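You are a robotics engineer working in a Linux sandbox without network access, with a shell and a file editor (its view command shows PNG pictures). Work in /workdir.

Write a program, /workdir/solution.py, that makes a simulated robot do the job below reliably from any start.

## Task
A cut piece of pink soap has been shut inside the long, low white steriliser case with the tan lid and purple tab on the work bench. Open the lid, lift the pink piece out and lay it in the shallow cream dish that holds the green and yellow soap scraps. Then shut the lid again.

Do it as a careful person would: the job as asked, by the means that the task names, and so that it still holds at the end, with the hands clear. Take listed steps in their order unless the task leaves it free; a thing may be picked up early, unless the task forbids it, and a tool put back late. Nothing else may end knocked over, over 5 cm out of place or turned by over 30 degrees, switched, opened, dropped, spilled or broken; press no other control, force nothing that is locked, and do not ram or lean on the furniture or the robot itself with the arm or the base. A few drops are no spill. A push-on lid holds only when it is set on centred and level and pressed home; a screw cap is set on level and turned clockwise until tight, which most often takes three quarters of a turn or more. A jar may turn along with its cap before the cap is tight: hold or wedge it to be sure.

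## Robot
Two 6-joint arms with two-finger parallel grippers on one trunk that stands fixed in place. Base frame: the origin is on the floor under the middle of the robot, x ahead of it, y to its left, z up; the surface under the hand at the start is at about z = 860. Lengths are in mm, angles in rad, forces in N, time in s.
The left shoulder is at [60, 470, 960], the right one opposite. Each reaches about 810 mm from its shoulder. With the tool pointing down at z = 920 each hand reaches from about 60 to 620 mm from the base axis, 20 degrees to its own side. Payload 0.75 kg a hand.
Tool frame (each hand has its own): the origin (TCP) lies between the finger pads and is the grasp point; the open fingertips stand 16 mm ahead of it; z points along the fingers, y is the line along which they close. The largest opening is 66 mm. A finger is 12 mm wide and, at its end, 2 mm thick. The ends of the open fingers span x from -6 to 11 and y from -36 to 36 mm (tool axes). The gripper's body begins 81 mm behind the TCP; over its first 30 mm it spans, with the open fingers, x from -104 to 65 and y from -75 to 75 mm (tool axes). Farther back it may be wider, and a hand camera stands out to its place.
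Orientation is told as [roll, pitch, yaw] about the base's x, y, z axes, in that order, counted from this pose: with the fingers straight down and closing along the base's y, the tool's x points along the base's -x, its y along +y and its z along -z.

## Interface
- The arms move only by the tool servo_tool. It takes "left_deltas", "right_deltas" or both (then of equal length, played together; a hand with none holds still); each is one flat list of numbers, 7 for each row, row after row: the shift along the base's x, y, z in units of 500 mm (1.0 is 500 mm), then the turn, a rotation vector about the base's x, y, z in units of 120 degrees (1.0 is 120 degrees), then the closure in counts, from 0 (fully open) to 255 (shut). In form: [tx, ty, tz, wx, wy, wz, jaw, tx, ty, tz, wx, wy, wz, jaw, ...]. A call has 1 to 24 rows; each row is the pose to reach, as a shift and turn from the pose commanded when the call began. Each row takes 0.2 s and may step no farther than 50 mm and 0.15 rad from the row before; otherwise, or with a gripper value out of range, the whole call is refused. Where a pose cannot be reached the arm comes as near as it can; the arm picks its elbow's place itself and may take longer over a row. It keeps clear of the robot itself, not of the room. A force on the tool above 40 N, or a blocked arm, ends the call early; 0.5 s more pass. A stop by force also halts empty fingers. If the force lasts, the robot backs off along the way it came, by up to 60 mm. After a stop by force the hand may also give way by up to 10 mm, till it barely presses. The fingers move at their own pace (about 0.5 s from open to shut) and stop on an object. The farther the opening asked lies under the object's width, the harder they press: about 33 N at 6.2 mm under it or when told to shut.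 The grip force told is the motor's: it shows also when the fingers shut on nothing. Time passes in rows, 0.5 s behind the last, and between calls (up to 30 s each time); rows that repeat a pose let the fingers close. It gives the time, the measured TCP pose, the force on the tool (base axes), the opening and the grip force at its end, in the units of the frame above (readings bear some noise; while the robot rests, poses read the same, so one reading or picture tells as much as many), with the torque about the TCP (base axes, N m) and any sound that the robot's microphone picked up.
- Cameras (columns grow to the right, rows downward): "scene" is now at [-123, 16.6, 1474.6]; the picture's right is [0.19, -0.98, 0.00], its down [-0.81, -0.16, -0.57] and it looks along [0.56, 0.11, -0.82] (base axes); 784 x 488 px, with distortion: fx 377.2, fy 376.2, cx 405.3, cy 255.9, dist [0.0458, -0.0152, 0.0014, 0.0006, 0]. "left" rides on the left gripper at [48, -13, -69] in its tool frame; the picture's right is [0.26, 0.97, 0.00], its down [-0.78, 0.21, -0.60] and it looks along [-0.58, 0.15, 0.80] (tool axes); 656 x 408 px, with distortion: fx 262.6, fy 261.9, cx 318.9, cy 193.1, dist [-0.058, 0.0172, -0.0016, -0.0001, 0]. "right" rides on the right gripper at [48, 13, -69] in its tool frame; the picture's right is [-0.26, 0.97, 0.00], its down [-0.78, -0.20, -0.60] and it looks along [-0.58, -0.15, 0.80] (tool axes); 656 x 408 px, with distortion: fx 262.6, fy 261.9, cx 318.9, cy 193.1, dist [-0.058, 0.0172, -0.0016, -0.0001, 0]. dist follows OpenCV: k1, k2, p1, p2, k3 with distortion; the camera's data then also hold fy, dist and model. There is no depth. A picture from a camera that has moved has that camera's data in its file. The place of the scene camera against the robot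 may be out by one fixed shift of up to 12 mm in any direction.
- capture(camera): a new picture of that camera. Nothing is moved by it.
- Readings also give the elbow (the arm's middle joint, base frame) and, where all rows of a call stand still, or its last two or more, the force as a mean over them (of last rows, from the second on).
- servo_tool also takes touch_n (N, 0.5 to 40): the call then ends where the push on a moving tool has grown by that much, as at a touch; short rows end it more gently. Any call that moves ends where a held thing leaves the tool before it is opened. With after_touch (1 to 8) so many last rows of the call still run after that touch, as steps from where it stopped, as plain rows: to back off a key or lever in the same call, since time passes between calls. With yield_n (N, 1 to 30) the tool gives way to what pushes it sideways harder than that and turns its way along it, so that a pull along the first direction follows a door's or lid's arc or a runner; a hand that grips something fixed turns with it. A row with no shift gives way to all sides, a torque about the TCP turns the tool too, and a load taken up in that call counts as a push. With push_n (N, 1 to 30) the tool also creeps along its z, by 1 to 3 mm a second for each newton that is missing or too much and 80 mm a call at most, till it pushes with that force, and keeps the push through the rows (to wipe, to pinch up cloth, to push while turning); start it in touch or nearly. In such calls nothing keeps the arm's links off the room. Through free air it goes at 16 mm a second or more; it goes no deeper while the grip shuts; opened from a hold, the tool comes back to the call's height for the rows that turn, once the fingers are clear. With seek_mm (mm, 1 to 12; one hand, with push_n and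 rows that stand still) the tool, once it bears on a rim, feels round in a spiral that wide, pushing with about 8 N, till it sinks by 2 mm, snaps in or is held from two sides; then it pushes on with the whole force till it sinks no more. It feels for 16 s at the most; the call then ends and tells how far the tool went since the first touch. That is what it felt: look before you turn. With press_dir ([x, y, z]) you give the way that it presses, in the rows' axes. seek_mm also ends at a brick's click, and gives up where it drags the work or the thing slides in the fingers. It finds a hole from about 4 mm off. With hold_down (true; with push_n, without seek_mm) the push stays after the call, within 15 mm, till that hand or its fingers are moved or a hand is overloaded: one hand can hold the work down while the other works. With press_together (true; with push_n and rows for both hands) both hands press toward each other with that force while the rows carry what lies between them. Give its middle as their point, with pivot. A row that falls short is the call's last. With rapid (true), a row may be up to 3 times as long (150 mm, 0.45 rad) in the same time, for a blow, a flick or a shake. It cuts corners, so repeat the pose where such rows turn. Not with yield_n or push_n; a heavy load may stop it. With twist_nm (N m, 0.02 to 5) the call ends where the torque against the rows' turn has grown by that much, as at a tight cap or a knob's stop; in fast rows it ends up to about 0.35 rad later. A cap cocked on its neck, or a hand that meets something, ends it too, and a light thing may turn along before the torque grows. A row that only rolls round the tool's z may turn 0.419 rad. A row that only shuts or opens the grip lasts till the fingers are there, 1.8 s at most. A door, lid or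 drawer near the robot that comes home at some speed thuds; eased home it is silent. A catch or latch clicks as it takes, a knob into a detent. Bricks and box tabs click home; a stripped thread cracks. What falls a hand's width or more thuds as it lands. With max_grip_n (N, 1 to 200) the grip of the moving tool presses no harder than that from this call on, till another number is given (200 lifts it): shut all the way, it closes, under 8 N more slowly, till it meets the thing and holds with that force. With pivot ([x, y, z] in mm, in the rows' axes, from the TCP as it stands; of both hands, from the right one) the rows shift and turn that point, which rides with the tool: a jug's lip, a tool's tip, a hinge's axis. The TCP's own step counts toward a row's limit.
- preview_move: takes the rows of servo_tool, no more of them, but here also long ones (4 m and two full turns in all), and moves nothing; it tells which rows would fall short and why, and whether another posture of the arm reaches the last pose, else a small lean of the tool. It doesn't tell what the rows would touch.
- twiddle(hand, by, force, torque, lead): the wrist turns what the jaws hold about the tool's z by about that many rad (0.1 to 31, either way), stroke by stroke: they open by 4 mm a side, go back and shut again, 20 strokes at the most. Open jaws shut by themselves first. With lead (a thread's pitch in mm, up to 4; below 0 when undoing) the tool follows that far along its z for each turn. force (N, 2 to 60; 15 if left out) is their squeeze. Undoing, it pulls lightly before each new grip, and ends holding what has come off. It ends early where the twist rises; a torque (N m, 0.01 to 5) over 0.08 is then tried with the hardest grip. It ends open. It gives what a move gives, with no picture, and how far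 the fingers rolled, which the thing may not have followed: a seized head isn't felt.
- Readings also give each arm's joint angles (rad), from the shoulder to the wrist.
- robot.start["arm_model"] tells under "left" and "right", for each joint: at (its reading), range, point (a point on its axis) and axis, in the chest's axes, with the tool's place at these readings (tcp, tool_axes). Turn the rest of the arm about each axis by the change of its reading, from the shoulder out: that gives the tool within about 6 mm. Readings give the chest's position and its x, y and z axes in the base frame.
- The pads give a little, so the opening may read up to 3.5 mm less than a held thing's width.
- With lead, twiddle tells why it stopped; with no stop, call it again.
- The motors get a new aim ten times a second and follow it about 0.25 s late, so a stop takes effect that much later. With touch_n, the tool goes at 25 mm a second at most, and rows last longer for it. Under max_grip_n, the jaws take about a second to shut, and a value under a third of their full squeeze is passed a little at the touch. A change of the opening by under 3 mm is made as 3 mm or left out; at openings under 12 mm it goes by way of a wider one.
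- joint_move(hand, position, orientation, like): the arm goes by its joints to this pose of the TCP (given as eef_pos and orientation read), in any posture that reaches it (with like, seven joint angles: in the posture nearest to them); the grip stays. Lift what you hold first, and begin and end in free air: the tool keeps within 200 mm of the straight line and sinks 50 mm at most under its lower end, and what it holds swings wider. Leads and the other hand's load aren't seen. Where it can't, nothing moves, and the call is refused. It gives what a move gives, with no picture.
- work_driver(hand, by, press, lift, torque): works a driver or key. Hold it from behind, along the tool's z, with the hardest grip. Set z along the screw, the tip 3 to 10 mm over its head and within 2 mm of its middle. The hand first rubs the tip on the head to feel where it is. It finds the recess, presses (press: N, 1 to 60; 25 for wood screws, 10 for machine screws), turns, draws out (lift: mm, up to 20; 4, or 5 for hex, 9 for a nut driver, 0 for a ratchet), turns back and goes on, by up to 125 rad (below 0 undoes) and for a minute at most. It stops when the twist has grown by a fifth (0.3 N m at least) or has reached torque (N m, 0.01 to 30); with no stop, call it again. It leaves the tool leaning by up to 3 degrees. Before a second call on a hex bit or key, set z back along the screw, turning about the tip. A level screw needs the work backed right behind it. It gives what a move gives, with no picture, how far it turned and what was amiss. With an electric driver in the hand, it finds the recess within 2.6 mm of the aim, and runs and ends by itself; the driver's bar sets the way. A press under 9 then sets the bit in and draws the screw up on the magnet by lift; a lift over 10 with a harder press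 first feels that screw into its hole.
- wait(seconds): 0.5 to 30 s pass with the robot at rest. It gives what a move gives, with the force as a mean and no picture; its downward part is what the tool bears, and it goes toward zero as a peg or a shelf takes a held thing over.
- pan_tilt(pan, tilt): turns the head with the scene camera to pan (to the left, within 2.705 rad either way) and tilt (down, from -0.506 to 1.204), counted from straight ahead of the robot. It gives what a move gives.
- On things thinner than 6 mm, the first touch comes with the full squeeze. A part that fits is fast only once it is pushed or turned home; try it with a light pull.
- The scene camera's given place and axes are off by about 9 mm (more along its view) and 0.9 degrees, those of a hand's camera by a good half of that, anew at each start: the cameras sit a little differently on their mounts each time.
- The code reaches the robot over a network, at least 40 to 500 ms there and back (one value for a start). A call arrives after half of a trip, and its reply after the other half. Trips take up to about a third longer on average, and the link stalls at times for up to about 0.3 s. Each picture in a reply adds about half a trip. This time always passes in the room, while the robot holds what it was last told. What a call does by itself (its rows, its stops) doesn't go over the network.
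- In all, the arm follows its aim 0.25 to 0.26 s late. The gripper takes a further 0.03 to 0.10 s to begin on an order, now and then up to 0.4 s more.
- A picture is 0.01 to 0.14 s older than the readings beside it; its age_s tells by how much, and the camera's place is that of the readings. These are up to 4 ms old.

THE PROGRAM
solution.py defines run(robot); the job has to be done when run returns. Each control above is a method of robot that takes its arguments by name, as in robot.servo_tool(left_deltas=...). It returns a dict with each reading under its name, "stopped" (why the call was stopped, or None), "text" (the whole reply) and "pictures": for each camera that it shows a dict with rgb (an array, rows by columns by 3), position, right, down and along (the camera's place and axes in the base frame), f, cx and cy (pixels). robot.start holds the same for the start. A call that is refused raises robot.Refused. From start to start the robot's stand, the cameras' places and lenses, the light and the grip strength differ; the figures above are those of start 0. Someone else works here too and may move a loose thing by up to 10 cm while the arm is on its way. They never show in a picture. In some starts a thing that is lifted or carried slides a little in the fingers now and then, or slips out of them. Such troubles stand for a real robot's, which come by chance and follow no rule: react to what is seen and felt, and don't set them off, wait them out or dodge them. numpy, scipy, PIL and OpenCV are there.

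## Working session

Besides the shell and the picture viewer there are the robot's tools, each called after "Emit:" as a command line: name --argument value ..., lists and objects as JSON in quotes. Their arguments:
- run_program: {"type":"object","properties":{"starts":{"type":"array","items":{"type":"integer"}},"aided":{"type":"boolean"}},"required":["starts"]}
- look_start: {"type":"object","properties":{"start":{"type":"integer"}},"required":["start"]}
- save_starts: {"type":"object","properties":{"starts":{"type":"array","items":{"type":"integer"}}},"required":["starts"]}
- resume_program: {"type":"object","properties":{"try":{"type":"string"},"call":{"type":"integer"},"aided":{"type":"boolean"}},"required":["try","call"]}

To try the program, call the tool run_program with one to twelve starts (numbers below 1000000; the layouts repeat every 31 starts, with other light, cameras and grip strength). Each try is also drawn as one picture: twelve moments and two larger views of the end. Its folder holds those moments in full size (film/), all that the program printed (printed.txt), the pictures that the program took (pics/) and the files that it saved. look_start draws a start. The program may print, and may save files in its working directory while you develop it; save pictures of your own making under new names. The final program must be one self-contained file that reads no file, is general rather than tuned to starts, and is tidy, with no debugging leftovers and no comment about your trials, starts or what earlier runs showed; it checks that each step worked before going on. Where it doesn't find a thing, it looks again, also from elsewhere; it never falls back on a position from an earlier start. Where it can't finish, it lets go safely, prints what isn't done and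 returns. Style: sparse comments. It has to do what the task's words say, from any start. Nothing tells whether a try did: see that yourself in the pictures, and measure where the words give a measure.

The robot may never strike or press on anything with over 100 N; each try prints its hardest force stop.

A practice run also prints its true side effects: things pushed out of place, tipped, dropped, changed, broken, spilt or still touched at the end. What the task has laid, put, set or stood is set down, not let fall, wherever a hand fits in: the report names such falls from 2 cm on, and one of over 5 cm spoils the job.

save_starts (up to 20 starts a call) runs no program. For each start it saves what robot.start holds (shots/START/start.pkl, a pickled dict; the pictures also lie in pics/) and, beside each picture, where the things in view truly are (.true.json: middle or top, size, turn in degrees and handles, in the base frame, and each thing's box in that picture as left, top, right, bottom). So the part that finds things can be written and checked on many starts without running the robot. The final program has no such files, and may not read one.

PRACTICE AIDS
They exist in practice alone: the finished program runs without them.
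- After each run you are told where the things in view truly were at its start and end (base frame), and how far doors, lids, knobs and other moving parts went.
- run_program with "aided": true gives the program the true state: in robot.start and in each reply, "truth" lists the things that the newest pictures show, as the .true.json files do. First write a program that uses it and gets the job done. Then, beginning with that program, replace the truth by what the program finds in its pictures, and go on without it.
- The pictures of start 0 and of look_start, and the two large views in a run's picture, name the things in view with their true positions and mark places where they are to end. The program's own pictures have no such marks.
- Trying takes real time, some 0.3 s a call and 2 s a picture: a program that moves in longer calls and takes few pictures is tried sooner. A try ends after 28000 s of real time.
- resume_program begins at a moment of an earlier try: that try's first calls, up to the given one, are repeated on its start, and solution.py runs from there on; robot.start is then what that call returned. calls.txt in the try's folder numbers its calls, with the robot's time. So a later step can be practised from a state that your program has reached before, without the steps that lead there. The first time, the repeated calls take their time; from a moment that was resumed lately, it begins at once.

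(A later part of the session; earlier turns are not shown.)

```bash
cd /workdir; cat src/f_job.py
```

```text
# ---------------------------------------------------------------- the job

BODY = np.r_[lattice(np.linspace(-30, 65, 8), np.linspace(-75, 75, 9), (-81, -96, -111)),
             lattice(np.linspace(-104, -40, 6), (-28, 0, 28), (-81, -96, -111)),
             lattice((33, 48, 63), (-28, 0, 28), (-58, -70))]
TAB_SPOT = np.array([-37.0, 0.0, 24.0])  # where the tab is pinched, in the lid's frame
TAB_PAD = np.array([2.0, 0.0, 9.0])  # the same point in the tool frame
FINGER_END = np.array([3.7, 0.0, 15.3])
TAB_TILT = 35.0
MOST_BEND = 112.0  # lid angle plus hand tilt at which the fingers still clear the lid's edge
RELEASE = 9.0


def fingers(gap):
    return np.concatenate([finger(side, gap + 3, back) for side in (-1, 1) for back in (7, 14, 28, 45, 66)])


def tab_grasp(case, tilt=None):
    axes = reaching(case.pose.yaw, min(TAB_TILT, MOST_BEND - case.lid) if tilt is None else tilt)
    return Pose(case.lid_pose.out(TAB_SPOT) - axes @ TAB_PAD, axes)


def off_tab(grasp, distance):
    return grasp @ level(0.15 * distance, 0, -distance, 0)


class Job:
    def __init__(self, robot):
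        self.link = Link(robot)
        self.arms = [Arm(self.link, side) for side in HANDS]
        self.case = self.dish = self.soap = None
        self.held = None  # the soap's pose in the tool frame while it is carried
        self.active = None
        self.scene_shift = np.zeros(3)

    # ---- moving among the things

    def room(self, points):
        """Each point's distance from the case, its lid, the dish's rim and the scraps."""
        distances = [np.full(points.shape[:-1], 100.0)]
        if self.case:
            local, lid = self.case.pose.into(points), self.case.lid_pose.into(points)
            distances += [np.maximum(box_distance(local, [0, 0, -37], [*CASE_HALF, 37]),
                                     -box_distance(local[..., :2], WELL_MIDDLE[:2], WELL_HALF)),
                          box_distance(lid, [16, 0, 5], [58, 113.5, 4.5]),
                          box_distance(lid, [-37, 0, 19], [5, 20, 10])]
        if self.dish:
            local = self.dish.pose.into(points)
            distances.append(np.maximum(box_distance(local, [0, 0, 0], [*DISH_HALF, DISH_RIM]),
                                        -box_distance(local[..., :2], 0, DISH_HALF - 4)))
            distances += [box_distance(scrap.into(local), [0, 0, SOAP_HALF[2]], SOAP_HALF)
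                          for scrap in self.dish.scraps.values()]
        return np.min(distances, 0)

    def support(self, point):
        """The height of what lies under this point."""
        local = self.case.pose.into(point)[:2]
        if box_distance(local, WELL_MIDDLE[:2], WELL_HALF) < 0 and self.case.lid > 30:
            return self.case.pose.p[2] + WELL_MIDDLE[2]
        if box_distance(local, 0, CASE_HALF) < 0:
            return self.case.pose.p[2]
        return self.dish.pose.p[2] + DISH_FLOOR if self.dish.holds(point) else BENCH

    def nearest(self, point):
        return min(self.arms, key=lambda arm: np.linalg.norm(arm.shoulder - point))

    def travel(self, arm, goal, pace=35.0, within=None):
        """Go to the goal by the lowest way that is clear."""
        shape = np.r_[BODY, fingers(arm.gap)]
        if self.held:
            shape = np.r_[shape, self.held.out(BAR[::4])]
        ends = [arm.tool, goal]
        need = min(18.0, *(self.room(end.out(shape)).min() - 2 for end in ends))
        best = (-np.inf, None)
        for height, along_tool in product(BENCH + np.array([0, 55, 115, 160, 230, 280]), (True, False)):
            route = [end.backed((height - end.p[2]) / -end.R[2, 2]) if along_tool
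                     else end.shifted([0, 0, height - end.p[2]]) for end in ends if end.p[2] < height] + [goal]
            if all(arm.solve(pose) is not None for pose in route):
                tools = [arm.true(angles) for angles in arm.course(route, 12)]
                sag = min(min(end.p[2] for end in ends) - 5, BENCH + 45) - min(tool.p[2] for tool in tools)
                room = min(self.room(tool.out(shape)).min() for tool in tools) if sag < 0 else -sag
                best = max(best, (room, route), key=lambda option: option[0])
                if room >= need:
                    break
        if best[0] < min(need, 3.0):
            raise Trouble(f"the {arm.side} hand has no clear way to {goal.p.round()}")
        arm.move(*best[1], pace=pace, within=within)

    def park(self, arm):
        self.travel(arm, Pose(np.array([280, arm.sign * 420, BENCH + 260]), reaching(arm.sign * 40, 0)), pace=44)
        arm.set_gap(66)

    def use(self, arm):
        if self.active not in (None, arm):
            self.park(self.active)
        self.active = arm

    def back_off(self):
        """Put down what is held, open the fingers and draw them back."""
        arm = self.active
        if arm is None:
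            return
        if self.held and arm.gap > 8:
            self.put_down(arm)
        self.held = None
        arm.set_gap(max(arm.gap + RELEASE, 50) if arm.gap > 8 else 40)
        for distance in (45, 25, 10):
            if arm.solve(arm.tool.backed(distance)) is not None:
                arm.follow(arm.course([arm.tool.backed(distance)], 12))
                break

    def put_down(self, arm):
        soap = arm.tool @ self.held
        pose = arm.tool.shifted([0, 0, self.support(soap.p) + 1 - soap.out(BAR)[:, 2].min()])
        if arm.solve(pose) is not None:
            arm.follow(arm.course([pose], 10))
        self.soap = arm.tool @ self.held

    def insist(self, what, done, step, tries):
        """Repeat a step until it is seen to have worked."""
        for left in range(tries, -1, -1):
            try:
                if done():
                    return
                if left:
                    step()
            except Trouble as trouble:
                print(f"While trying to {what}: {trouble}")
                self.back_off()
        raise Trouble(f"could not {what}")

    # ---- looking

    def scene(self):
        view = self.link.picture("scene")
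        view.eye = view.eye.shifted(self.scene_shift)
        return view

    def overviews(self):
        """Pictures of the bench: from the head, turned several ways, then from the hands."""
        self.use(None)
        yield self.scene()
        for pan, tilt in ((0.3, 0.85), (-0.3, 0.85), (0.0, 0.95)):
            self.link.call("pan_tilt", pan=pan, tilt=tilt)
            yield self.scene()
        for arm, x in product(self.arms, (330, 430)):
            self.use(arm)
            self.travel(arm, Pose(np.array([x, arm.sign * 110, BENCH + 260]), reaching(0, 25)))
            yield arm.look()

    def find_things(self):
        case = dish = None
        for view in self.overviews():
            case = case or find_case(copy(view))
            dish = dish or find_dish(view)
            if case and dish:
                break
        if not case or not dish:
            raise Trouble(f"the {'dish' if case else 'case'} is not to be seen")
        if case[0].lid is None:
            case[0].lid = self.case.lid if self.case else 0.0
        self.case, self.dish = case[0], dish[0]

    def true_up(self, arm, view, find, known):
        """Correct the hand's lean by a level thing that it sees, and its yaw, once, by the head's view of it."""
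        found = find(view)
        if not found:
            return None
        thing, lean = found
        twist = wrap(known.pose.yaw - thing.pose.yaw, 180)
        first = not arm.trued and abs(twist) < 8 and apart(known.pose, thing.pose) < 45
        arm.correct_lean(lean + [0, 0, 0.9 * twist * first])
        found = find(arm.prepare(view))
        if found and first:
            if not any(other.trued for other in self.arms):
                self.scene_shift = found[0].pose.p - known.pose.p
                self.dish.pose = self.dish.pose.shifted(self.scene_shift)
            arm.trued = True
        return found and found[0]

    def survey(self):
        """Look down on the case with the hand that works it, and give that picture."""
        for offset in ((35, 0), (10, 0), (35, -20), (10, 20)):
            arm = self.nearest(self.case.pose.p)
            self.use(arm)
            self.travel(arm, Pose(self.case.pose.out([*offset, 165]), reaching(self.case.pose.yaw, TAB_TILT)))
            arm.set_gap(66)
            view = arm.look()
            case = self.true_up(arm, view, lambda v: find_case(v, self.case.pose), self.case)
            if case and case.lid is not None and apart(case.pose, self.case.pose) < 45:
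                self.case = Case(case.pose, case.lid if case.lid > 6 else 0.0)
                return view
            self.find_things()
        raise Trouble("the hand's camera does not show the case")

    def hover(self, arm, point):
        """A picture of this place from above, or None if it is out of reach."""
        self.use(arm)
        for height, heading, tilt in product((140, 200, 250), (0, 45, -45), (10, 25, 40)):
            pose = Pose(np.r_[point[:2], BENCH + height], reaching(heading, tilt))
            if arm.solve(pose, 10) is not None and self.room(pose.out(np.r_[BODY, fingers(66)])).min() > 25:
                self.travel(arm, pose)
                if not self.held:
                    arm.set_gap(66)
                return self.look_past_soap(arm)
        return None

    def look_past_soap(self, arm):
        view = arm.look()
        if self.held:
            self.held = track_held(view, self.held) or self.held
            view.hide((arm.tool @ self.held).out(BAR))
        return view

    def inspect_dish(self, arm):
        for offset in ((0, 0, 0), (-30, 0, 0), (20, 0, 0)):
            view = self.hover(arm, self.dish.pose.p + offset)
            dish = view and self.true_up(arm, view, find_dish, self.dish)
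            if dish:
                self.dish = dish
                return view
            found = find_dish(self.scene())
            if found:
                self.dish = found[0]
            elif not self.held:
                self.find_things()
        raise Trouble("the hand's camera does not show the dish")

    def soaps(self, view, near, radius):
        """Pink patches around a place, each once, at the height of what they would lie on."""
        found = []
        for z in {self.case.pose.p[2], self.case.pose.p[2] + WELL_MIDDLE[2], self.dish.pose.p[2] + DISH_FLOOR, BENCH}:
            for bar in pink_bars(view, z):
                fresh = all(apart(bar, other) > 5 for other in found)
                if fresh and self.support(bar.p) == z and apart(bar, near) < radius:
                    found.append(bar)
        return sorted(found, key=lambda bar: apart(bar, near))

    def see_soap(self, view, near):
        fits = [fit_bar(view, "pink", bar, 3.0) for bar in self.soaps(view, near, 160)]
        fits = [(bar, fit) for bar, fit in fits if fit.share() > 0.6 and abs(bar.p[2] - self.support(bar.p)) < 16]
        if fits:
            self.soap = max(fits, key=lambda f: f[1].share())[0]
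        return bool(fits)

    def soap_places(self):
        yield self.soap
        yield from self.soaps(next(self.overviews()), self.soap, 250)[:2]
        yield self.case.pose @ level(*WELL_MIDDLE, 0)
        for shift in ((-70, 0, 0), (0, -90, 0), (0, 90, 0), (70, 0, 0)):
            yield self.soap.shifted(shift)

    def find_soap(self):
        for place in self.soap_places():
            if box_distance(self.case.pose.into(place.p)[:2], 0, CASE_HALF) < 0:
                view = self.survey()
            else:
                arm = self.nearest(self.dish.pose.p)
                if np.linalg.norm((place.p - arm.shoulder)[:2]) > 590:
                    arm = self.nearest(place.p)
                elif not arm.trued:
                    self.inspect_dish(arm)
                view = self.hover(arm, place.p)
            if view and self.see_soap(view, place):
                return view
        raise Trouble("the pink soap is not to be seen")

    # ---- the lid

    def widest(self, arm):
        for angle in range(92, 70, -1):
            grasp = tab_grasp(Case(self.case.pose, angle))
            if all(arm.solve(pose, 6) is not None for pose in (grasp, off_tab(grasp, 30))):
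                return float(angle)
        raise Trouble("the open lid would be out of reach")

    def take_tab(self, arm):
        for _ in range(3):
            self.travel(arm, off_tab(tab_grasp(self.case), 30), pace=25, within=2)
            before, case = tab_grasp(self.case), track_tab(arm.look(), self.case)
            if not case:
                raise Trouble("the tab is not where it was")
            self.case = Case(case.pose, case.lid if case.lid > 6 else 0.0)
            if apart(before, tab_grasp(self.case)) < 8:
                break
        grasp = tab_grasp(self.case)
        arm.move(off_tab(grasp, 12), grasp, pace=8, within=1)
        arm.grip(12)
        if abs(arm.gap - TAB_WIDTH) > 4:
            raise Trouble("the fingers missed the tab")

    def swing_lid(self, opening):
        arm = self.active
        self.widest(arm)
        self.take_tab(arm)
        start, goal = self.case.lid, self.widest(arm) if opening else 0.0
        tilts = np.minimum(TAB_TILT, MOST_BEND - np.array([start, goal]))
        shares = (1 - np.cos(np.linspace(0, np.pi, 4 + int(abs(goal - start) / 3)))[1:]) / 2
        poses = [tab_grasp(Case(self.case.pose, start + share * (goal - start)), np.interp(share, (0, 1), tilts))
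                 for share in shares]
        arm.move(*poses, pace=14)
        self.case.lid = goal
        arm.set_gap(66)
        arm.move(off_tab(poses[-1], 30), pace=10)

    def lid_is(self, least, most):
        self.survey()
        return least <= self.case.lid <= most

    def open_lid(self):
        self.insist("open the lid", lambda: self.lid_is(76, 120), lambda: self.swing_lid(True), 4)

    def shut_lid(self):
        self.insist("shut the lid", lambda: self.lid_is(0, 0), lambda: self.swing_lid(False), 4)

    # ---- the soap

    def soap_grasp(self, arm):
        """The grasp that leaves the hand most room, and the width that it closes on."""
        options = []
        for turn, tilt, along in product((0, 180, 90, 270), (0, 6, 12, 18, 25, -8), (0, -6, 6, -12, 12)):
            width = 2 * SOAP_HALF[0 if turn % 180 else 1]
            if turn % 180 and along:
                continue
            heading = self.soap.yaw + turn
            axes = reaching(heading, tilt)
            grasp = Pose(self.soap.out([along, 0, 1.5 + abs(tilt) / 11]) - axes @ FINGER_END, axes)
            ways = (grasp, grasp.backed(25), grasp.backed(50))
            body, tips = (min(self.room(way.out(shape)).min() for way in ways) for shape in (BODY, fingers(width + 16)))
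            if body > 3 and tips > -1:
                cost = abs(tilt - 6) / 6 + abs(along) / 3 + abs(wrap(heading)) / 45 + (width > 40) * 6
                options.append((cost - min(body, 20) - min(tips, 10), grasp, width))
        for _, grasp, width in sorted(options, key=lambda option: option[0]):
            if all(arm.solve(pose, 5) is not None for pose in (grasp, grasp.backed(50))):
                return grasp, width
        raise Trouble(f"the {arm.side} hand has no room to take the soap")

    def take_soap(self, arm):
        grasp, width = self.soap_grasp(arm)
        arm.set_gap(width + 20)
        for _ in range(3):
            self.travel(arm, grasp.backed(50), pace=25, within=3)
            if not self.see_soap(arm.look(), self.soap):
                raise Trouble("the soap is not where it was")
            before, (grasp, width) = grasp, self.soap_grasp(arm)
            if apart(before, grasp) < 14 and np.linalg.norm(spin_between(before.R, grasp.R)) < 0.25:
                break
        arm.set_gap(width + 20)
        arm.move(grasp.backed(35), grasp.backed(10), grasp, pace=9, within=1)
        arm.grip(12)
        if abs(arm.gap - width) > 5:
            raise Trouble("the fingers missed the soap")
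        soap = self.soap if self.soap.R[:, 0] @ grasp.R[:, 0] > 0 else self.soap @ level(0, 0, 0, 180)
        self.held = arm.tool.inverse() @ soap
        self.held.p[1] = 0
        arm.move(arm.tool.backed(25), pace=9)

    def best_spot(self, arm, spots, liking):
        """Of these poses for the soap, the tool pose in reach that leaves most room; or None."""
        shape = np.r_[fingers(arm.gap + RELEASE), self.held.out(BAR[::4])]
        options = []
        for spot, like in zip(spots, liking):
            tool = spot @ self.held.inverse()
            tips = self.room(tool.out(shape)).min()
            body = self.room(tool.out(BODY)).min() if tips > 0 else 0
            if body > 6:
                options.append((min(tips, 30) + min(body, 20) + like, tool))
        for _, tool in sorted(options, key=lambda option: -option[0]):
            if all(arm.solve(pose, 8) is not None for pose in (tool, tool.shifted([0, 0, 40]))):
                return tool
        return None

    def dish_spot(self, arm):
        spots = [self.dish.pose @ level(x, y, DISH_FLOOR, yaw)
                 for x, y, yaw in product(range(-60, 61, 2), (-3, 0, 3), (0, 90, 180, 270))]
        now = (arm.tool @ self.held).yaw
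        return self.best_spot(arm, spots, [-abs(wrap(spot.yaw - now)) / 20 for spot in spots])

    def bench_spot(self, arm):
        """A place on the bare bench that the other hand reaches as well."""
        view, other = self.scene(), self.nearest(self.dish.pose.p)
        xs, ys = np.arange(100, 620, 5.0), np.arange(-400, 400, 5.0)
        points = lattice(xs, ys, [BENCH])
        room = self.room(points)
        bare = room > 0
        for depth in (0, 30):  # the second level takes off the bench top's front face
            pixels = view.project(points - [0, 0, depth])
            colour = view.read(ndimage.uniform_filter(view.channels["green"], 3), pixels)
            bare &= view.shows(pixels) & (np.abs(colour - np.median(colour[(room > 15) & (room < 90)])) < 0.27)
        free = 5 * ndimage.distance_transform_edt(np.pad(bare.reshape(len(xs), -1), 1))[1:-1, 1:-1].ravel()
        farthest = np.max([np.linalg.norm((points - a.shoulder)[:, :2], axis=1) for a in (arm, other)], 0)
        liking = np.minimum(free, 65) - np.maximum(farthest - 530, 0) / 2 - np.linalg.norm(points - arm.tool.p, axis=1) / 20
        chosen = [i for i in np.argsort(-liking)[:120] if free[i] > 32 and farthest[i] < 585]
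        return self.best_spot(arm, [level(*points[i], 0) for i in chosen], liking[chosen])

    def release(self, arm, pose):
        lowest = (pose @ self.held).out(BAR)[:, 2].min()
        pose = pose.shifted([0, 0, (pose @ self.held).p[2] - lowest + 0.5])
        arm.move(pose.shifted([0, 0, 18]), pose, pace=7, within=1)
        self.soap, self.held = arm.tool @ self.held, None
        arm.set_gap(arm.gap + RELEASE)
        arm.move(arm.tool.shifted([0, 0, 35]), pace=9)

    def lay_in_dish(self, arm):
        for _ in range(5):
            before = self.dish_spot(arm)
            if not before:
                raise Trouble("there is no room in the dish within reach")
            self.travel(arm, before.shifted([0, 0, 40]), pace=22, within=3)
            dish = track_dish(self.look_past_soap(arm), self.dish)
            if not dish:
                self.inspect_dish(arm)
                continue
            self.dish = dish
            spot = self.dish_spot(arm)
            if spot and apart(before, spot) < 10:
                return self.release(arm, spot)
        raise Trouble("the dish does not keep its place")

    def lay_on_bench(self, arm):
        spot = self.bench_spot(arm)
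        if not spot:
            raise Trouble("there is no bare place where both hands reach")
        self.travel(arm, spot.shifted([0, 0, 30]), pace=22)
        self.look_past_soap(arm)
        self.release(arm, spot)

    def carry_soap(self):
        """Take the soap to the dish or, if this hand doesn't reach there, to where the other one gets it."""
        arm = self.active
        self.take_soap(arm)
        try:
            if arm is self.nearest(self.dish.pose.p):
                self.lay_in_dish(arm)
            else:
                self.lay_on_bench(arm)
        finally:
            if self.held:
                self.soap = arm.tool @ self.held

    def soap_is_in_dish(self):
        view = self.find_soap()
        if apart(self.soap, self.dish.pose) > 130:
            return False
        self.dish = track_dish(view, self.dish) or self.dish
        corners = self.soap.out(BAR)
        return all(self.dish.holds(corner, 1) for corner in corners)

    def move_soap(self):
        self.soap = self.case.pose @ level(*WELL_MIDDLE, 0)
        self.insist("lay the pink soap in the dish", self.soap_is_in_dish, self.carry_soap, 10)

    def prepare(self):
        for arm in self.arms:
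            self.park(arm)
        self.find_things()


def run(robot):
    job = Job(robot)
    steps = {"open the lid": job.open_lid, "lay the pink soap in the dish": job.move_soap, "shut the lid": job.shut_lid}
    try:
        job.prepare()
        for name in list(steps):
            steps[name]()
            del steps[name]
    except Trouble as trouble:
        print(f"Giving up: {trouble}. Not done: {'; '.join(steps)}.")
    try:
        if steps:
            job.back_off()
        job.use(None)
    except Trouble as trouble:
        print(f"The hand could not be drawn clear: {trouble}")
```

```bash
cd /workdir; cat dev/t.py; cat dev/calls.py; cat dev/base.py; grep -v fit_bar runs/009_start1/trace.txt | cut -c1-200 | head -80
```

```text
import glob, pickle, json, sys, time
exec(''.join(open(f).read() for f in sorted(glob.glob('/workdir/src/[a-e]_*.py'))))
from PIL import Image
np.set_printoptions(precision=1,suppress=True,linewidth=200)
def tool_of(r,h): return Pose(np.array(r[h+'_eef_pos'],float),Rotation.from_euler('xyz',r[h+'_orientation']).as_matrix()@DOWN)
def handview(pic,st,h,mount=None):
    v=View(pic); t=tool_of(st,h); q=1
    if mount is None: mount,q=calibrate_mount(v,t,st[h+'_finger_gap'])
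    v.tool=t; v.eye=t@mount; mask_fingers(v,mount,st[h+'_finger_gap']); return v,mount,q
def draw(v,items,eye=None,k=1.0):
    z=v.rgb.astype(np.uint8).copy(); z[v.free==0]=z[v.free==0]//2+np.array([0,0,90],np.uint8); z=cv2.resize(z,None,fx=k,fy=k,interpolation=cv2.INTER_CUBIC)
    for pose,V in items: cv2.polylines(z,[((cv2.convexHull(v.project(pose.out(V),eye).astype(np.float32))+.5)*k*16-8).astype(np.int32)],True,(0,255,0),1,cv2.LINE_AA,4)
    return z
def sheet(T,cols,f='/workdir/view/z.png'):
    h=max(t.shape[0] for t in T); w=max(t.shape[1] for t in T); W=np.zeros((h*((len(T)+cols-1)//cols),w*cols,3),np.uint8)
    for i,t in enumerate(T): W[i//cols*h:i//cols*h+t.shape[0],i%cols*w:i%cols*w+t.shape[1]]=t
    Image.fromarray(W).save(f)
def truth(s,name):
    return [x for x in json.load(open(f'/workdir/shots/{s}/pics/000_scene.true.json'))['things'] if x['name']==name]
def load(run):
    start,log,vis=pickle.load(open(f'/workdir/runs/{run}/log.pkl','rb'))
    def dec(x):
        if not isinstance(x,tuple): return x
        k=x[0]
        if k=='View':
            (cam,p),=log[x[1]][2]['pictures'].items(); v=View({**p,'rgb':cv2.imdecode(p['rgb'],-1)}); v.eye=dec(x[2]); v.tool=dec(x[3]); v.free=cv2.imdecode(x[4],-1); v.index=x[1]; v.cam=cam; return v
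        if k=='Pose': return Pose(x[1],x[2])
        if k=='Case': return Case(dec(x[1]),x[2])
        if k=='Dish': return Dish(dec(x[1]),{a:dec(b) for a,b in x[2].items()})
        if k=='Fit': return Fit(*x[1:])
        return tuple(dec(y) for y in x[1:])
    return log,vis,dec
exec(open('dev/t.py').read())
log,vis,dec=load(sys.argv[1])
for i in range(int(sys.argv[2]),min(len(log),int(sys.argv[3]))):
    n,kw,r=log[i]
    if n!='servo_tool': print(i,n,kw); continue
    h='left' if 'left_deltas' in kw else 'right'; d=np.reshape(kw[h+'_deltas'],(-1,7)); t=tool_of(r,h)
    print(i,r['time'],h[0],len(d),'cmd',d[-1,:3]*500,d[-1,3:6]*120,'jaw %d'%d[-1,6],'at',t.p,'tilt %.1f'%np.degrees(np.arctan2(t.R[0,2],-t.R[2,2])),'F',r[h+'_contact_force'],'gap',r[h+'_finger_gap'],'q',np.round(np.array(r[h+'_joint angles'])[[0,1,3,5]]*1000).astype(int),r['stopped'] or '')
import numpy as np, cv2, pickle, time
from scipy.spatial.transform import Rotation as Rot
DOWN = np.diag([-1.0, 1.0, -1.0])
def rv(v): return Rot.from_rotvec(np.asarray(v, float)).as_matrix()
def Rx(d): return rv([np.radians(d), 0, 0])
def Ry(d): return rv([0, np.radians(d), 0])
def Rz(d): return rv([0, 0, np.radians(d)])
def logR(R): return Rot.from_matrix(R).as_rotvec()
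def pose_of(r, h):
    return np.array(r[h + '_eef_pos'], float), Rot.from_euler('xyz', r[h + '_orientation']).as_matrix() @ DOWN
class Dev:
    def __init__(s, robot):
        s.robot = robot; s.r = robot.start; s.jaw = {'left': 0, 'right': 0}; s.n = 0; s.log = []
    def pose(s, h): return pose_of(s.r, h)
    def show(s, h, tag=''):
        r = s.r
        print(tag, 't', r['time'], h, r[h+'_eef_pos'], np.degrees(r[h+'_orientation']).round(1), 'F', r[h+'_contact_force'], 'gap', r[h+'_finger_gap'], r[h+'_finger_force'], 'q', r[h+'_joint angles'], 'stop', r['stopped'])
    def path(s, h, poses, jaw=None, step=30, astep=0.1, hold=1, **kw):
        if jaw is not None: s.jaw[h] = jaw
        p0, R0 = s.pose(h); rows = []; pp, Rp = p0, R0
        for p, R in poses:
            p = np.array(p, float); w = logR(R @ Rp.T)
            n = max(1, int(np.ceil(max(np.linalg.norm(p - pp) / step, np.linalg.norm(w) / astep))))
            for i in range(1, n + 1):
                rows.append((pp + (p - pp) * i / n, rv(w * i / n) @ Rp))
            pp, Rp = p, R
        rows += [rows[-1]] * hold
        while rows:
            part, rows = rows[:24], rows[24:]
            flat = []
            for p, R in part:
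                flat += list((p - p0) / 500) + list(logR(R @ R0.T) / np.radians(120)) + [s.jaw[h]]
            s.r = s.robot.servo_tool(**{h + '_deltas': [float(x) for x in flat]}, **kw)
            p0, R0 = part[-1]
            if s.r['stopped']: break
        return s.r
    def go(s, h, p, R, **kw): return s.path(h, [(p, R)], **kw)
    def snap(s, cam, name):
        r = s.robot.capture(camera=cam)
        d = {k: v for k, v in r.items() if k != 'pictures'}
        d['pic'] = dict(r['pictures'][cam]); d['pic']['rgb'] = np.array(d['pic']['rgb']); d['state'] = {k: v for k, v in s.r.items() if k != 'pictures'}
        pickle.dump(d, open(f'{name}.pkl', 'wb'))
        return r
    def truth(s, name):
        return [t for t in s.r.get('truth', []) if t['name'] == name]
def extra(r): return [k for k in r['text'].split('\n') if not k.startswith(('left_', 'right_', 'chest', 'head', 'time')) and 'joints allow' not in k]
[3 ]    TRUE uv steriliser lid [430.0, 50.0, 939.0] None None
[3 ]    TRUE soap scrap dish [370.0, -220.0, 867.0] 90.0 0
[3 ]   find_case Case([421.7  52.9 942.5] y0.1 t0.0 lid 1.2) [-0.1  0.3  0. ]
[3 ]   find_dish Dish([ 380.2 -224.2  861.3] y91.5 t0.0) [0.  0.1 0. ]
[5 ]    TRUE uv steriliser box [416.0, 50.0, 897.0] -90.0 0
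[5 ]   find_case Case([413.5  51.6 931.6] y-1.7 t0.0 lid -1.8) [ 1.2 -0.2  0. ]
[5 ]   find_case Case([413.7  51.1 931.3] y-0.0 t0.0 lid -1.8) [ 0.2 -0.1  0. ]
[8 ]   track_tab Case([411.2  49.2 932.2] y0.3 t0.0 lid 0.0)
[13 29.9] take_tab [-0.7  0.5  0.7] 40.0 lean [ 1.2 -0.2  1.6]
[17 41.3] swing_lid Case([411.2  49.2 932.2] y0.3 t0.0 lid 81.0)
[19 ]    TRUE uv steriliser lid [481.0, 50.0, 998.0] None None
[19 ]    TRUE soap scrap [430.0, 50.0, 883.0] 90.0 0
[19 ]   find_case Case([414.1  52.7 932. ] y-0.0 t0.0 lid 79.9) [ 0.6 -0.4  0. ]
[19 ]   find_case Case([414.4  53.2 931.4] y0.1 t0.0 lid 80.0) [ 0.2 -0.2  0. ]
[21 ]   find_case Case([413.9  52.9 931.3] y0.0 t0.0 lid 80.2) [-0.  0.  0.]
[21 ]   find_case Case([413.9  52.8 931.3] y0.0 t0.0 lid 80.2) [-0. -0.  0.]
[21 ] see_soap True [429.   54.1 877.6] y177.9 t0.0
[21 ] soap_grasp [414.8  54.6 894.2] y-2.1 t18.0 30.0 room 20.1 4.0
[27 ] see_soap True [426.2  49.5 880.4] y179.5 t0.0
[27 ] soap_grasp [412.   49.7 896.9] y-0.5 t18.0 30.0 room 23.5 6.7
[33 68.4] take_soap [ 4.1  0.  19.8] y0.4 t18.2 29.2
[34 ]    TRUE uv steriliser lid [461.0, 54.0, 997.0] None None
[34 ]    TRUE soap scrap [412.0, 52.0, 888.0] 90.0 2
[34 ]    TRUE uv steriliser box [400.0, 51.0, 897.0] -87.0 0
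[40 ]    TRUE uv steriliser lid [464.0, 49.0, 998.0] None None
[40 ]    TRUE soap scrap [409.0, 47.0, 883.0] 88.0 0
[40 ]    TRUE uv steriliser box [396.0, 48.0, 897.0] -90.0 0
[40 ]   find_case Case([391.5  47.8 926.5] y-0.3 t0.0 lid 85.2) [-0.2  0.2  0. ]
[40 ]   find_case Case([391.5  47.8 927.4] y-0.4 t0.0 lid 85.0) [-0.1  0.1  0. ]
[40 ] see_soap True [406.   50.9 873.1] y-1.5 t0.0
[40 ] soap_grasp [387.2  51.4 889.9] y-1.5 t12.0 30.0 room 21.9 7.3
[46 ] see_soap True [405.1  45.9 878.8] y177.8 t0.0
[46 ] soap_grasp [396.9  46.3 895.3] y-2.2 t18.0 30.0 room 18.7 9.0
[52 99.2] take_soap [ 3.2  0.  20.4] y0.1 t18.2 29.2
[53 ]    TRUE uv steriliser lid [454.0, 45.0, 997.0] None None
[53 ]    TRUE soap scrap [393.0, 45.0, 896.0] 87.0 2
[53 ]    TRUE uv steriliser box [391.0, 48.0, 897.0] -93.0 0
[59 ]    TRUE uv steriliser lid [452.0, 43.0, 998.0] None None
[59 ]    TRUE soap scrap [393.0, 43.0, 883.0] 86.0 0
[59 ]    TRUE uv steriliser box [386.0, 47.0, 897.0] -94.0 0
[59 ]   find_case Case([383.4  50.6 930.2] y-3.5 t0.0 lid 80.7) [ 0.3 -0.1  0. ]
[59 ]   find_case Case([383.5  50.9 930.1] y-3.5 t0.0 lid 80.6) [ 0.1 -0.1  0. ]
[59 ] see_soap True [392.1  48.1 876.4] y174.8 t0.0
[59 ] soap_grasp [383.9  48.9 893. ] y-5.2 t18.0 30.0 room 21.3 3.9
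[64 ] see_soap True [390.   42.2 878.5] y176.0 t0.0
[64 ] soap_grasp [377.2  43.  895.3] y-4.0 t12.0 30.0 room 19.7 7.8
[70 128.7] take_soap [ 4.8  0.  19.2] y0.0 t12.1 29.2
[71 ]    TRUE uv steriliser lid [434.0, 44.0, 995.0] None None
[71 ]    TRUE soap scrap [380.0, 45.0, 890.0] 87.0 2
[71 ]    TRUE uv steriliser box [378.0, 47.0, 897.0] -94.0 0
[77 ]    TRUE uv steriliser lid [440.0, 42.0, 997.0] None None
[77 ]    TRUE soap scrap [380.0, 44.0, 883.0] 87.0 0
[77 ]    TRUE uv steriliser box [376.0, 47.0, 897.0] -94.0 0
[77 ]   find_case Case([373.6  49.7 930. ] y-4.0 t0.0 lid 79.1) [-0.1 -0.   0. ]
[77 ]   find_case Case([373.6  49.7 930. ] y-4.0 t0.0 lid 79.1) [ 0. -0.  0.]
[77 ] see_soap True [378.9  48.5 876.3] y177.1 t0.0
[77 ] soap_grasp [366.1  49.2 893.1] y-2.9 t12.0 30.0 room 19.4 5.9
[82 ] see_soap True [375.9  42.8 879.2] y176.1 t0.0
[82 ] soap_grasp [369.1  43.2 895.9] y-3.9 t12.0 30.0 room 16.8 9.8
[88 157.2] take_soap [ 0.  0. 19.] y0.3 t12.3 29.2
[89 ]    TRUE uv steriliser lid [433.0, 45.0, 997.0] None None
[89 ]    TRUE soap scrap [367.0, 44.0, 896.0] 87.0 1
[89 ]    TRUE uv steriliser box [373.0, 48.0, 897.0] -93.0 0
[95 ]    TRUE uv steriliser lid [435.0, 45.0, 997.0] None None
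[95 ]    TRUE soap scrap [373.0, 44.0, 883.0] 88.0 0
[95 ]   find_case Case([370.   50.9 929.8] y-2.4 t0.0 lid 77.7) [ 0.1 -0.3  0. ]
[95 ]   find_case Case([370.4  51.2 929.6] y-2.4 t0.0 lid 77.7) [ 0.1 -0.1  0. ]
[95 ] see_soap True [372.7  47.2 876. ] y172.6 t0.0
[95 ] soap_grasp [364.6  48.3 892.5] y-7.4 t18.0 30.0 room 20.2 3.3
[101 ] see_soap True [370.   43.  880.1] y178.1 t0.0
[101 ] soap_grasp [367.8  43.1 896.7] y-1.9 t18.0 30.0 room 21.7 8.1
[107 189.0] take_soap [-9.4  0.  15.8] y0.2 t18.3 29.6
[108 ]    TRUE uv steriliser lid [416.0, 46.0, 996.0] None None
[108 ]    TRUE soap scrap [354.0, 47.0, 888.0] 92.0 1
[108 ]    TRUE uv steriliser box [359.0, 46.0, 897.0] -90.0 0
[114 ]    TRUE uv steriliser lid [427.0, 46.0, 998.0] None None
[114 ]    TRUE soap scrap [356.0, 46.0, 883.0] 90.0 0
[114 ]    TRUE uv steriliser box [358.0, 46.0, 897.0] -90.0 0
[114 ]   find_case Case([355.5  48.  932.4] y0.1 t0.0 lid 83.1) [-0.4  0.3  0. ]
[114 ]   find_case Case([352.4  44.7 927. ] y-0.5 t0.0 lid 85.7) [-0.1  0.1  0. ]
```

```bash
cd /workdir; grep -v fit_bar runs/009_start0/trace.txt | cut -c1-200 | head -90; ls runs/009_start0 runs/009_start0/pics | head -60
```

```text
[3 ]    TRUE uv steriliser lid [430.0, 100.0, 939.0] None None
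[3 ]    TRUE soap scrap dish [370.0, -170.0, 867.0] 90.0 0
[3 ]    TRUE uv steriliser box [416.0, 100.0, 897.0] -90.0 0
[3 ]   find_case Case([424.  107.8 946.1] y0.3 t0.0 lid 0.7) [-0.2  0.4  0. ]
[3 ]   find_dish Dish([ 384.1 -167.5  866.4] y90.9 t0.0) [0.1 0.3 0. ]
[5 ]   find_case Case([417.  103.5 930.2] y0.3 t0.0 lid -1.1) [ 0.9 -0.6  0. ]
[5 ]   find_case Case([415.1 103.3 931.7] y0.3 t0.0 lid -1.7) [-0.1  0.7  0. ]
[9 ]   track_tab Case([416.7 101.3 932.7] y-0.1 t0.0 lid 0.0)
[14 32.0] take_tab [-0.9  0.1  0.2] 40.0 lean [ 0.9 -0.6 -0. ]
[18 44.5] swing_lid Case([416.7 101.3 932.7] y-0.1 t0.0 lid 88.0)
[20 ]    TRUE uv steriliser lid [489.0, 100.0, 998.0] None None
[20 ]    TRUE soap scrap [429.0, 100.0, 883.0] 90.0 0
[20 ]    TRUE uv steriliser box [415.0, 101.0, 897.0] -90.0 0
[20 ]   find_case Case([417.  105.1 931.4] y-0.1 t0.0 lid 87.2) [ 0.4 -0.   0. ]
[20 ]   find_case Case([417.2 106.1 931.8] y0.1 t0.0 lid 87.0) [ 0.1 -0.   0. ]
[22 ]   find_case Case([418.4 102.7 932.6] y-1.1 t0.0 lid 86.4) [-0.1 -0.3  0. ]
[22 ]   find_case Case([418.7 102.6 932.6] y-1.1 t0.0 lid 86.3) [-0.  -0.1  0. ]
[22 ] see_soap True [433.2 106.1 878.5] y176.6 t0.0
[22 ] soap_grasp [414.5 107.2 895.3] y-3.4 t12.0 30.0 room 21.7 7.4
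[27 ] see_soap True [429.3 102.7 879. ] y-1.2 t0.0
[27 ] soap_grasp [416.5 103.  895.8] y-1.2 t12.0 30.0 room 21.2 7.9
[32 69.8] take_soap [ 8.5  0.  18.3] y-0.0 t11.9 29.4
[33 ]    TRUE soap scrap [426.0, 100.0, 906.0] 88.0 0
[35 ]    TRUE soap scrap [286.0, -44.0, 896.0] 90.0 1
[35 ]   track_held [ 8.9  0.  20.2] y-0.1 t8.6
[41 85.0] release [272.9 -45.  876.2] y-0.1 t11.9 soap [283.5 -46.7 862.3] y-0.4 t3.0
[45 ]    TRUE soap scrap [284.0, -47.0, 865.0] 89.0 0
[45 ]   find_dish Dish([ 374.2 -168.7  857.4] y90.0 t0.0) [ 0.1 -2.1  0. ]
[45 ]   find_dish Dish([ 374.7 -168.7  857.4] y90.8 t0.0) [ 0.  -0.2  0. ]
[47 ] see_soap True [288.9 -46.4 864.9] y179.3 t0.0
[47 ] soap_grasp [282.1 -46.3 881.7] y-0.7 t12.0 30.0 room 21.9 41.5
[50 ] see_soap True [286.4 -46.4 863.3] y179.7 t0.0
[50 ] soap_grasp [279.6 -46.4 880.1] y-0.3 t12.0 30.0 room 21.8 43.7
[56 116.1] take_soap [ 3.6  0.  18.9] y0.2 t12.0 29.4
[58 ]    TRUE soap scrap [374.0, -122.0, 905.0] 90.0 1
[58 ]   track_held [ 1.4  0.  21.5] y0.3 t7.6
[58 ]   track_dish Dish([ 372.1 -169.8  856.7] y90.7 t0.0)
[64 130.8] release [ 367.4 -121.8  880.8] y1.0 t7.6 soap [ 372.3 -121.2  862.1] y0.7 t0.3
[67 ]    TRUE soap scrap [372.0, -121.0, 868.0] 90.0 0
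[67 ]    TRUE soap scrap dish [371.0, -169.0, 867.0] 90.0 0
[67 ] see_soap True [ 377.4 -119.9  864.1] y1.0 t0.0
[67 ]   track_dish Dish([ 376.4 -168.1  857. ] y90.9 t0.0)
[70 ]   find_case Case([416.6 105.4 931.5] y0.0 t0.0 lid 87.1) [0.1 0.3 0. ]
[70 ]   find_case Case([416.5 105.5 931.6] y0.0 t0.0 lid 87.2) [0.1 0.  0. ]
[73 ]   track_tab Case([415.5 102.5 930.1] y-1.5 t0.0 lid 88.1)
[78 157.0] take_tab [ 1.  -1.5 -0.3] 39.6 lean [ 1.2 -0.6 -0. ]
[80 165.5] TEXT None ['heard: thud']
[82 169.5] swing_lid Case([415.5 102.5 930.1] y-1.5 t0.0 lid 0.0)
[84 ]    TRUE uv steriliser lid [423.0, 103.0, 939.0] None None
[84 ]    TRUE uv steriliser box [409.0, 104.0, 897.0] -92.0 0
[84 ]   find_case Case([411.  108.2 929.7] y-1.4 t0.0 lid -0.5) [-0.1 -0.3  0. ]
[84 ]   find_case Case([411.4 108.4 929.4] y-1.3 t0.0 lid -0.4) [ 0.1 -0.2  0. ]
runs/009_start0:
calls.txt
film
film.png
log.pkl
pics
printed.txt
solution.py
trace.txt

runs/009_start0/pics:
000_left.json
000_left.png
000_right.json
000_right.png
000_scene.json
000_scene.png
004_scene.json
004_scene.png
006_left.json
006_left.png
011_left.json
011_left.png
026_left.json
026_left.png
029_left.json
029_left.png
035_left.json
035_left.png
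043_scene.json
043_scene.png
046_left.json
046_left.png
059_right.json
059_right.png
061_right.json
061_right.png
065_right.json
065_right.png
075_right.json
075_right.png
086_right.json
086_right.png
090_left.json
090_left.png
094_left.json
094_left.png
107_left.json
107_left.png
```

View /workdir/runs/009_start0/film.png

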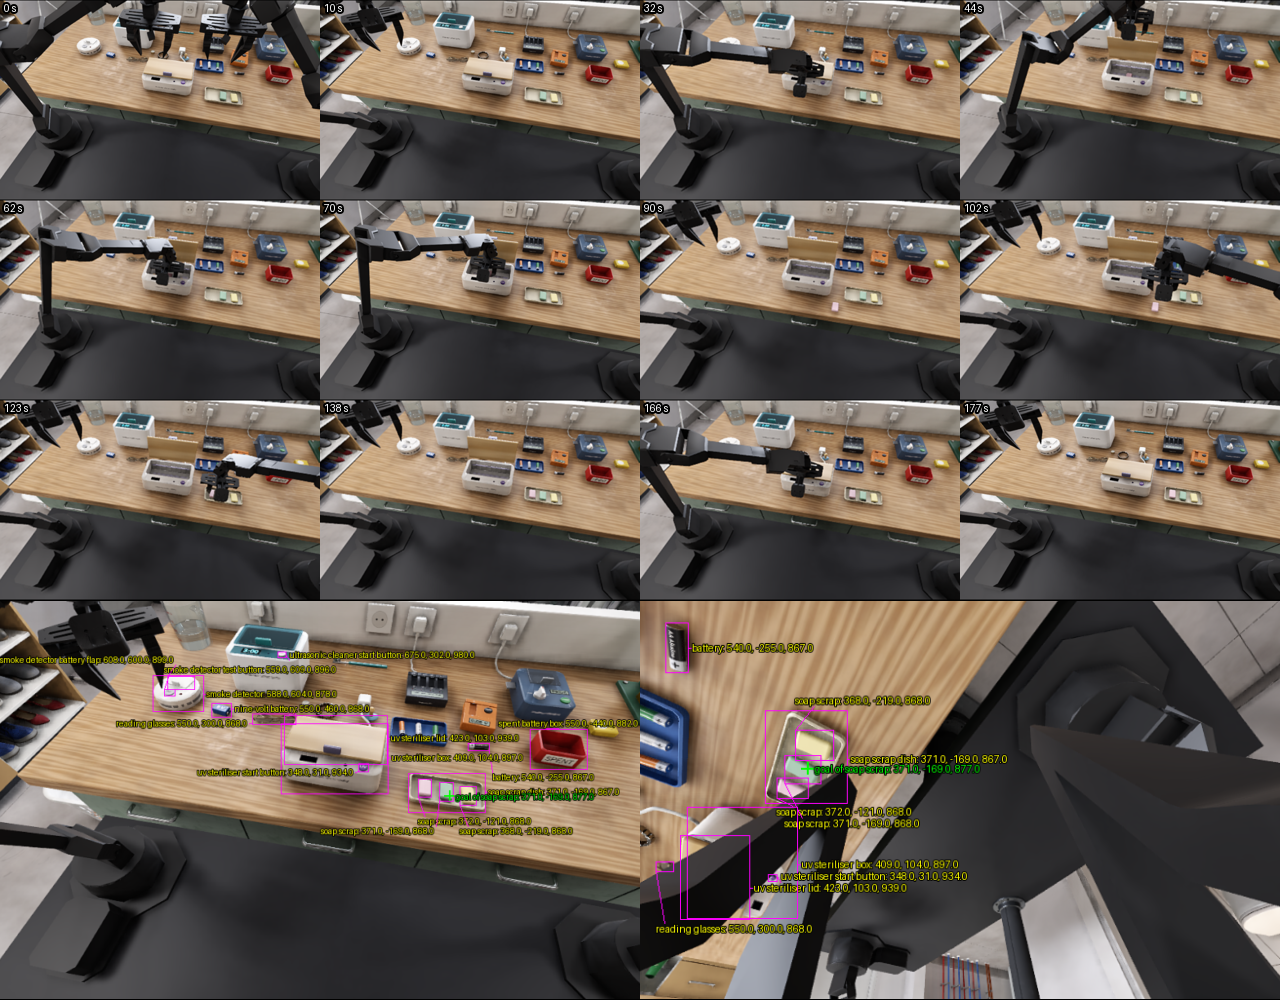

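```bash
cd /workdir; python3 dev/calls.py 009_start1 19 42; python3 dev/calls.py 009_start0 20 42; cat runs/009_start1/printed.txt | head -30; ls runs/009_start1/pics | head -40
```

```text
19 45.8 l 2 cmd [4.1 8.2 9.9] [-1.3 -0.2 -0.1] jaw 0 at [ 449.3   53.4 1095.8] tilt 34.9 F [15.4, -24.8, 10.3] gap 65.9 q [ 979  520  819 1415] 
20 capture {'camera': 'left'}
21 50.0 l 2 cmd [0. 0. 0.] [0. 0. 0.] jaw 61 at [ 448.9   53.8 1095.6] tilt 34.6 F [-3.2, 2.9, -9.4] gap 51.4 q [ 977  517  824 1415] 
22 52.7 l 9 cmd [ -49.2    2.1 -174.6] [ 2.4 18.3 -2.4] jaw 61 at [396.9  61.8 947.1] tilt 17.5 F [1.7, -2.7, 6.7] gap 51.4 q [ 963  478 1300 1150] 
23 53.9 l 2 cmd [ 1.6 -7.2 -5.5] [ 0.4  0.1 -0.6] jaw 61 at [398.3  56.6 937.2] tilt 17.3 F [-10.4, 17.9, -2.8] gap 51.4 q [ 967  511 1279 1152] 
24 55.1 l 2 cmd [ 3.1 -0.5 23.2] [-2.  -1.1 -0. ] jaw 61 at [401.6  55.8 943.7] tilt 17.3 F [-2.9, 2.6, -6.1] gap 51.4 q [ 960  511 1257 1164] 
25 56.2 l 2 cmd [-3.1  0.4 -4.6] [0.4 0.  0. ] jaw 61 at [400.7  54.6 943.4] tilt 17.5 F [9.1, -11.0, 0.1] gap 51.4 q [ 965  510 1258 1161] 
26 capture {'camera': 'left'}
27 59.4 l 8 cmd [ 12.7  -1.5 -65.9] [1.8 1.3 2.2] jaw 61 at [414.7  52.6 902.1] tilt 18.4 F [1.1, -0.5, 10.6] gap 51.4 q [ 953  586 1272 1077] 
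28 60.5 l 2 cmd [-3.7 -5.2 -2.5] [-0.2  0.9 -0.5] jaw 61 at [415.1  51.7 900.7] tilt 17.8 F [-5.7, 14.1, 8.8] gap 51.4 q [ 949  592 1269 1075] 
29 61.7 l 2 cmd [-3.2 -2.  -3.8] [0.  0.5 0.1] jaw 61 at [415.7  51.5 899.9] tilt 17.8 F [-3.9, 13.9, 11.1] gap 51.4 q [ 948  593 1265 1075] 
30 62.8 l 2 cmd [-3.8 -1.8 -3. ] [ 0.2  0.4 -0.1] jaw 61 at [415.7  51.3 899.8] tilt 17.8 F [2.1, 9.6, 12.8] gap 51.4 q [ 948  595 1264 1075] 
31 66.8 l 5 cmd [0 0 0] [0 0 0] jaw 255 at [416.1  51.2 897.9] tilt 17.6 F [5.6, 9.5, 12.9] gap 29.6 q [ 948  604 1255 1086] 
32 68.4 l 4 cmd [-6.1 -2.2 41.8] [-1.3 -1.  -0.1] jaw 255 at [399.3  49.6 901.5] tilt 15.6 F [4.6, 0.2, -7.7] gap 29.2 q [ 970  593 1253 1136] 
33 capture {'camera': 'scene'}
34 70.4 l 1 cmd [ -3.    4.1 -31.2] [2.  1.5 0.2] jaw 255 at [400.6  48.  898.7] tilt 16.1 F [10.3, -9.1, 9.7] gap 29.2 q [ 970  592 1267 1107] 
35 71.7 l 2 cmd [0. 0. 0.] [0. 0. 0.] jaw 61 at [401.7  49.9 897.6] tilt 16.1 F [9.9, -5.6, 9.7] gap 50.0 q [ 967  592 1271 1107] 
36 73.3 l 4 cmd [-12.5  -3.6  64. ] [-2.  -1.2 -0. ] jaw 61 at [378.8  45.9 932.2] tilt 14.9 F [0.5, 0.6, -9.3] gap 50.3 q [1005  541 1236 1218] 
37 75.5 l 7 cmd [ 66.9  12.1 164.6] [ -1.4 -19.2   0.6] jaw 61 at [ 445.6   49.8 1111.5] tilt 34.7 F [-6.1, 9.2, -7.3] gap 50.3 q [ 983  529  749 1456] 
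38 76.9 l 2 cmd [0. 0. 0.] [0. 0. 0.] jaw 0 at [ 445.4   50.3 1112.6] tilt 34.6 F [-11.1, 15.1, -11.7] gap 65.9 q [ 981  529  745 1459] 
39 capture {'camera': 'left'}
40 80.7 l 2 cmd [0. 0. 0.] [0. 0. 0.] jaw 61 at [ 445.8   50.4 1113.7] tilt 34.6 F [-5.4, 8.3, -6.0] gap 50.0 q [ 981  529  744 1459] 
41 83.6 l 10 cmd [ -67.6    1.  -194.3] [ 3.8 24.1 -1. ] jaw 61 at [378.2  54.5 930.8] tilt 11.4 F [1.9, -2.8, 7.0] gap 50.0 q [ 976  532 1246 1239] 
20 49.5 l 2 cmd [0.9 8.1 7.7] [-0.9 -0.9  0.6] jaw 0 at [ 451.7  105.6 1097.4] tilt 34.2 F [12.2, -18.3, 7.6] gap 65.7 q [ 913  354 1077 1332] 
21 capture {'camera': 'left'}
22 53.6 l 2 cmd [0. 0. 0.] [0. 0. 0.] jaw 61 at [ 452.6  106.4 1097.6] tilt 34.5 F [13.2, -18.3, 7.5] gap 49.7 q [ 911  351 1084 1325] 
23 56.1 l 8 cmd [ -47.8    0.6 -171.8] [ 2.  24.7 -4.1] jaw 61 at [400.8 111.6 944.1] tilt 11.0 F [0.9, -2.9, 5.9] gap 49.7 q [ 860  405 1410 1178] 
24 57.5 l 2 cmd [ 3.3 -3.7  0. ] [ 0.2  0.  -0.7] jaw 61 at [403.3 109.2 940.3] tilt 10.9 F [-12.3, 13.2, -3.7] gap 49.7 q [ 860  422 1393 1182] 
25 58.7 l 2 cmd [ 1.1 -1.7 21.6] [-1.7 -1.5 -0.1] jaw 61 at [404.7 108.4 946. ] tilt 11.0 F [-1.2, 0.8, -8.0] gap 49.7 q [ 860  422 1375 1197] 
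26 capture {'camera': 'left'}
27 62.4 l 8 cmd [ 10.4  -1.  -71.3] [2.  1.6 2.3] jaw 61 at [415.1 104.3 895.7] tilt 11.1 F [1.1, -2.6, 6.0] gap 49.7 q [ 853  511 1403 1091] 
28 63.7 l 2 cmd [ 3.7 -3.9  3.5] [-1.  -0.4 -0.1] jaw 61 at [416.7 103.6 894.9] tilt 11.0 F [-10.9, 11.7, 1.2] gap 49.7 q [ 848  515 1400 1086] 
29 64.9 l 2 cmd [-1.9 -0.8  0.9] [ 0.4 -0.1 -0.1] jaw 61 at [417.1 103.1 895.2] tilt 11.0 F [-11.2, 13.2, -0.9] gap 49.7 q [ 850  517 1395 1089] 
30 68.2 l 5 cmd [0 0 0] [0 0 0] jaw 255 at [417.2 102.6 895.2] tilt 11.0 F [-1.6, 2.1, 3.8] gap 29.4 q [ 850  518 1393 1089] 
31 69.8 l 4 cmd [-4.6 -2.5 41.9] [-1.6 -1.  -0.2] jaw 255 at [412.9 101.2 917.2] tilt 11.0 F [2.3, 0.0, -8.1] gap 29.4 q [ 859  490 1363 1150] 
32 capture {'camera': 'scene'}
33 75.2 l 18 cmd [-137.8 -142.4  -32.3] [1.7 0.7 1.8] jaw 255 at [272.7 -43.8 906.8] tilt 11.9 F [0.5, -4.2, 5.6] gap 29.4 q [1246  714 1007 1339] 
34 capture {'camera': 'left'}
35 77.9 l 6 cmd [  0.2   1.9 -33.5] [0.5 0.8 0.1] jaw 255 at [275.6 -42.8 877. ] tilt 11.2 F [1.2, -6.4, 8.4] gap 29.4 q [1237  745 1051 1274] 
36 79.2 l 2 cmd [-2.7 -5.8  4.6] [-1.1  0.  -0.1] jaw 255 at [275.7 -43.7 877.1] tilt 11.3 F [-4.1, 14.2, 3.1] gap 29.4 q [1237  749 1047 1272] 
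37 80.5 l 2 cmd [-3.1 -0.2  0.7] [ 0.2  0.4 -0.4] jaw 255 at [274.3 -44.8 877.2] tilt 11.0 F [-6.4, 19.1, 0.1] gap 29.4 q [1239  749 1044 1272] 
38 81.7 l 2 cmd [-0.5 -2.8 20.1] [-1.8 -0.6 -0.4] jaw 255 at [270.8 -46.6 880.3] tilt 10.6 F [-1.3, 7.1, -7.1] gap 29.4 q [1243  749 1033 1285] 
39 83.2 l 2 cmd [0. 0. 0.] [0. 0. 0.] jaw 106 at [270.1 -46.9 881.5] tilt 10.6 F [-2.3, 7.7, -6.4] gap 38.4 q [1244  749 1028 1288] 
40 85.0 l 5 cmd [-0.9 -0.9 39.6] [-0.4  0.2 -0.2] jaw 106 at [268.6 -49.7 912.3] tilt 10.3 F [-0.4, -0.8, -7.4] gap 38.4 q [1248  735  951 1381] 
41 90.5 l 21 cmd [  5.2 469.3 200.4] [-3.1 11.9 40.1] jaw 106 at [ 278.5  414.6 1140.1] tilt 0.8 F [8.6, -3.7, 6.0] gap 38.4 q [ 216 -421 1717 1822] 
While trying to lay the pink soap in the dish: there is no bare place where both hands reach
While trying to lay the pink soap in the dish: there is no bare place where both hands reach
While trying to lay the pink soap in the dish: there is no bare place where both hands reach
While trying to lay the pink soap in the dish: there is no bare place where both hands reach
While trying to lay the pink soap in the dish: there is no bare place where both hands reach
While trying to lay the pink soap in the dish: the soap is not where it was
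While trying to lay the pink soap in the dish: the soap is not where it was
While trying to lay the pink soap in the dish: the soap is not where it was
While trying to lay the pink soap in the dish: the soap is not where it was
While trying to lay the pink soap in the dish: the soap is not where it was
Giving up: could not lay the pink soap in the dish. Not done: lay the pink soap in the dish; shut the lid.
000_left.json
000_left.png
000_right.json
000_right.png
000_scene.json
000_scene.png
004_scene.json
004_scene.png
006_left.json
006_left.png
010_left.json
010_left.png
024_left.json
024_left.png
026_left.json
026_left.png
034_left.json
034_left.png
043_scene.json
043_scene.png
050_left.json
050_left.png
058_left.json
058_left.png
067_scene.json
067_scene.png
074_left.json
074_left.png
080_left.json
080_left.png
089_scene.json
089_scene.png
096_left.json
096_left.png
102_left.json
102_left.png
110_scene.json
110_scene.png
117_left.json
117_left.png
```

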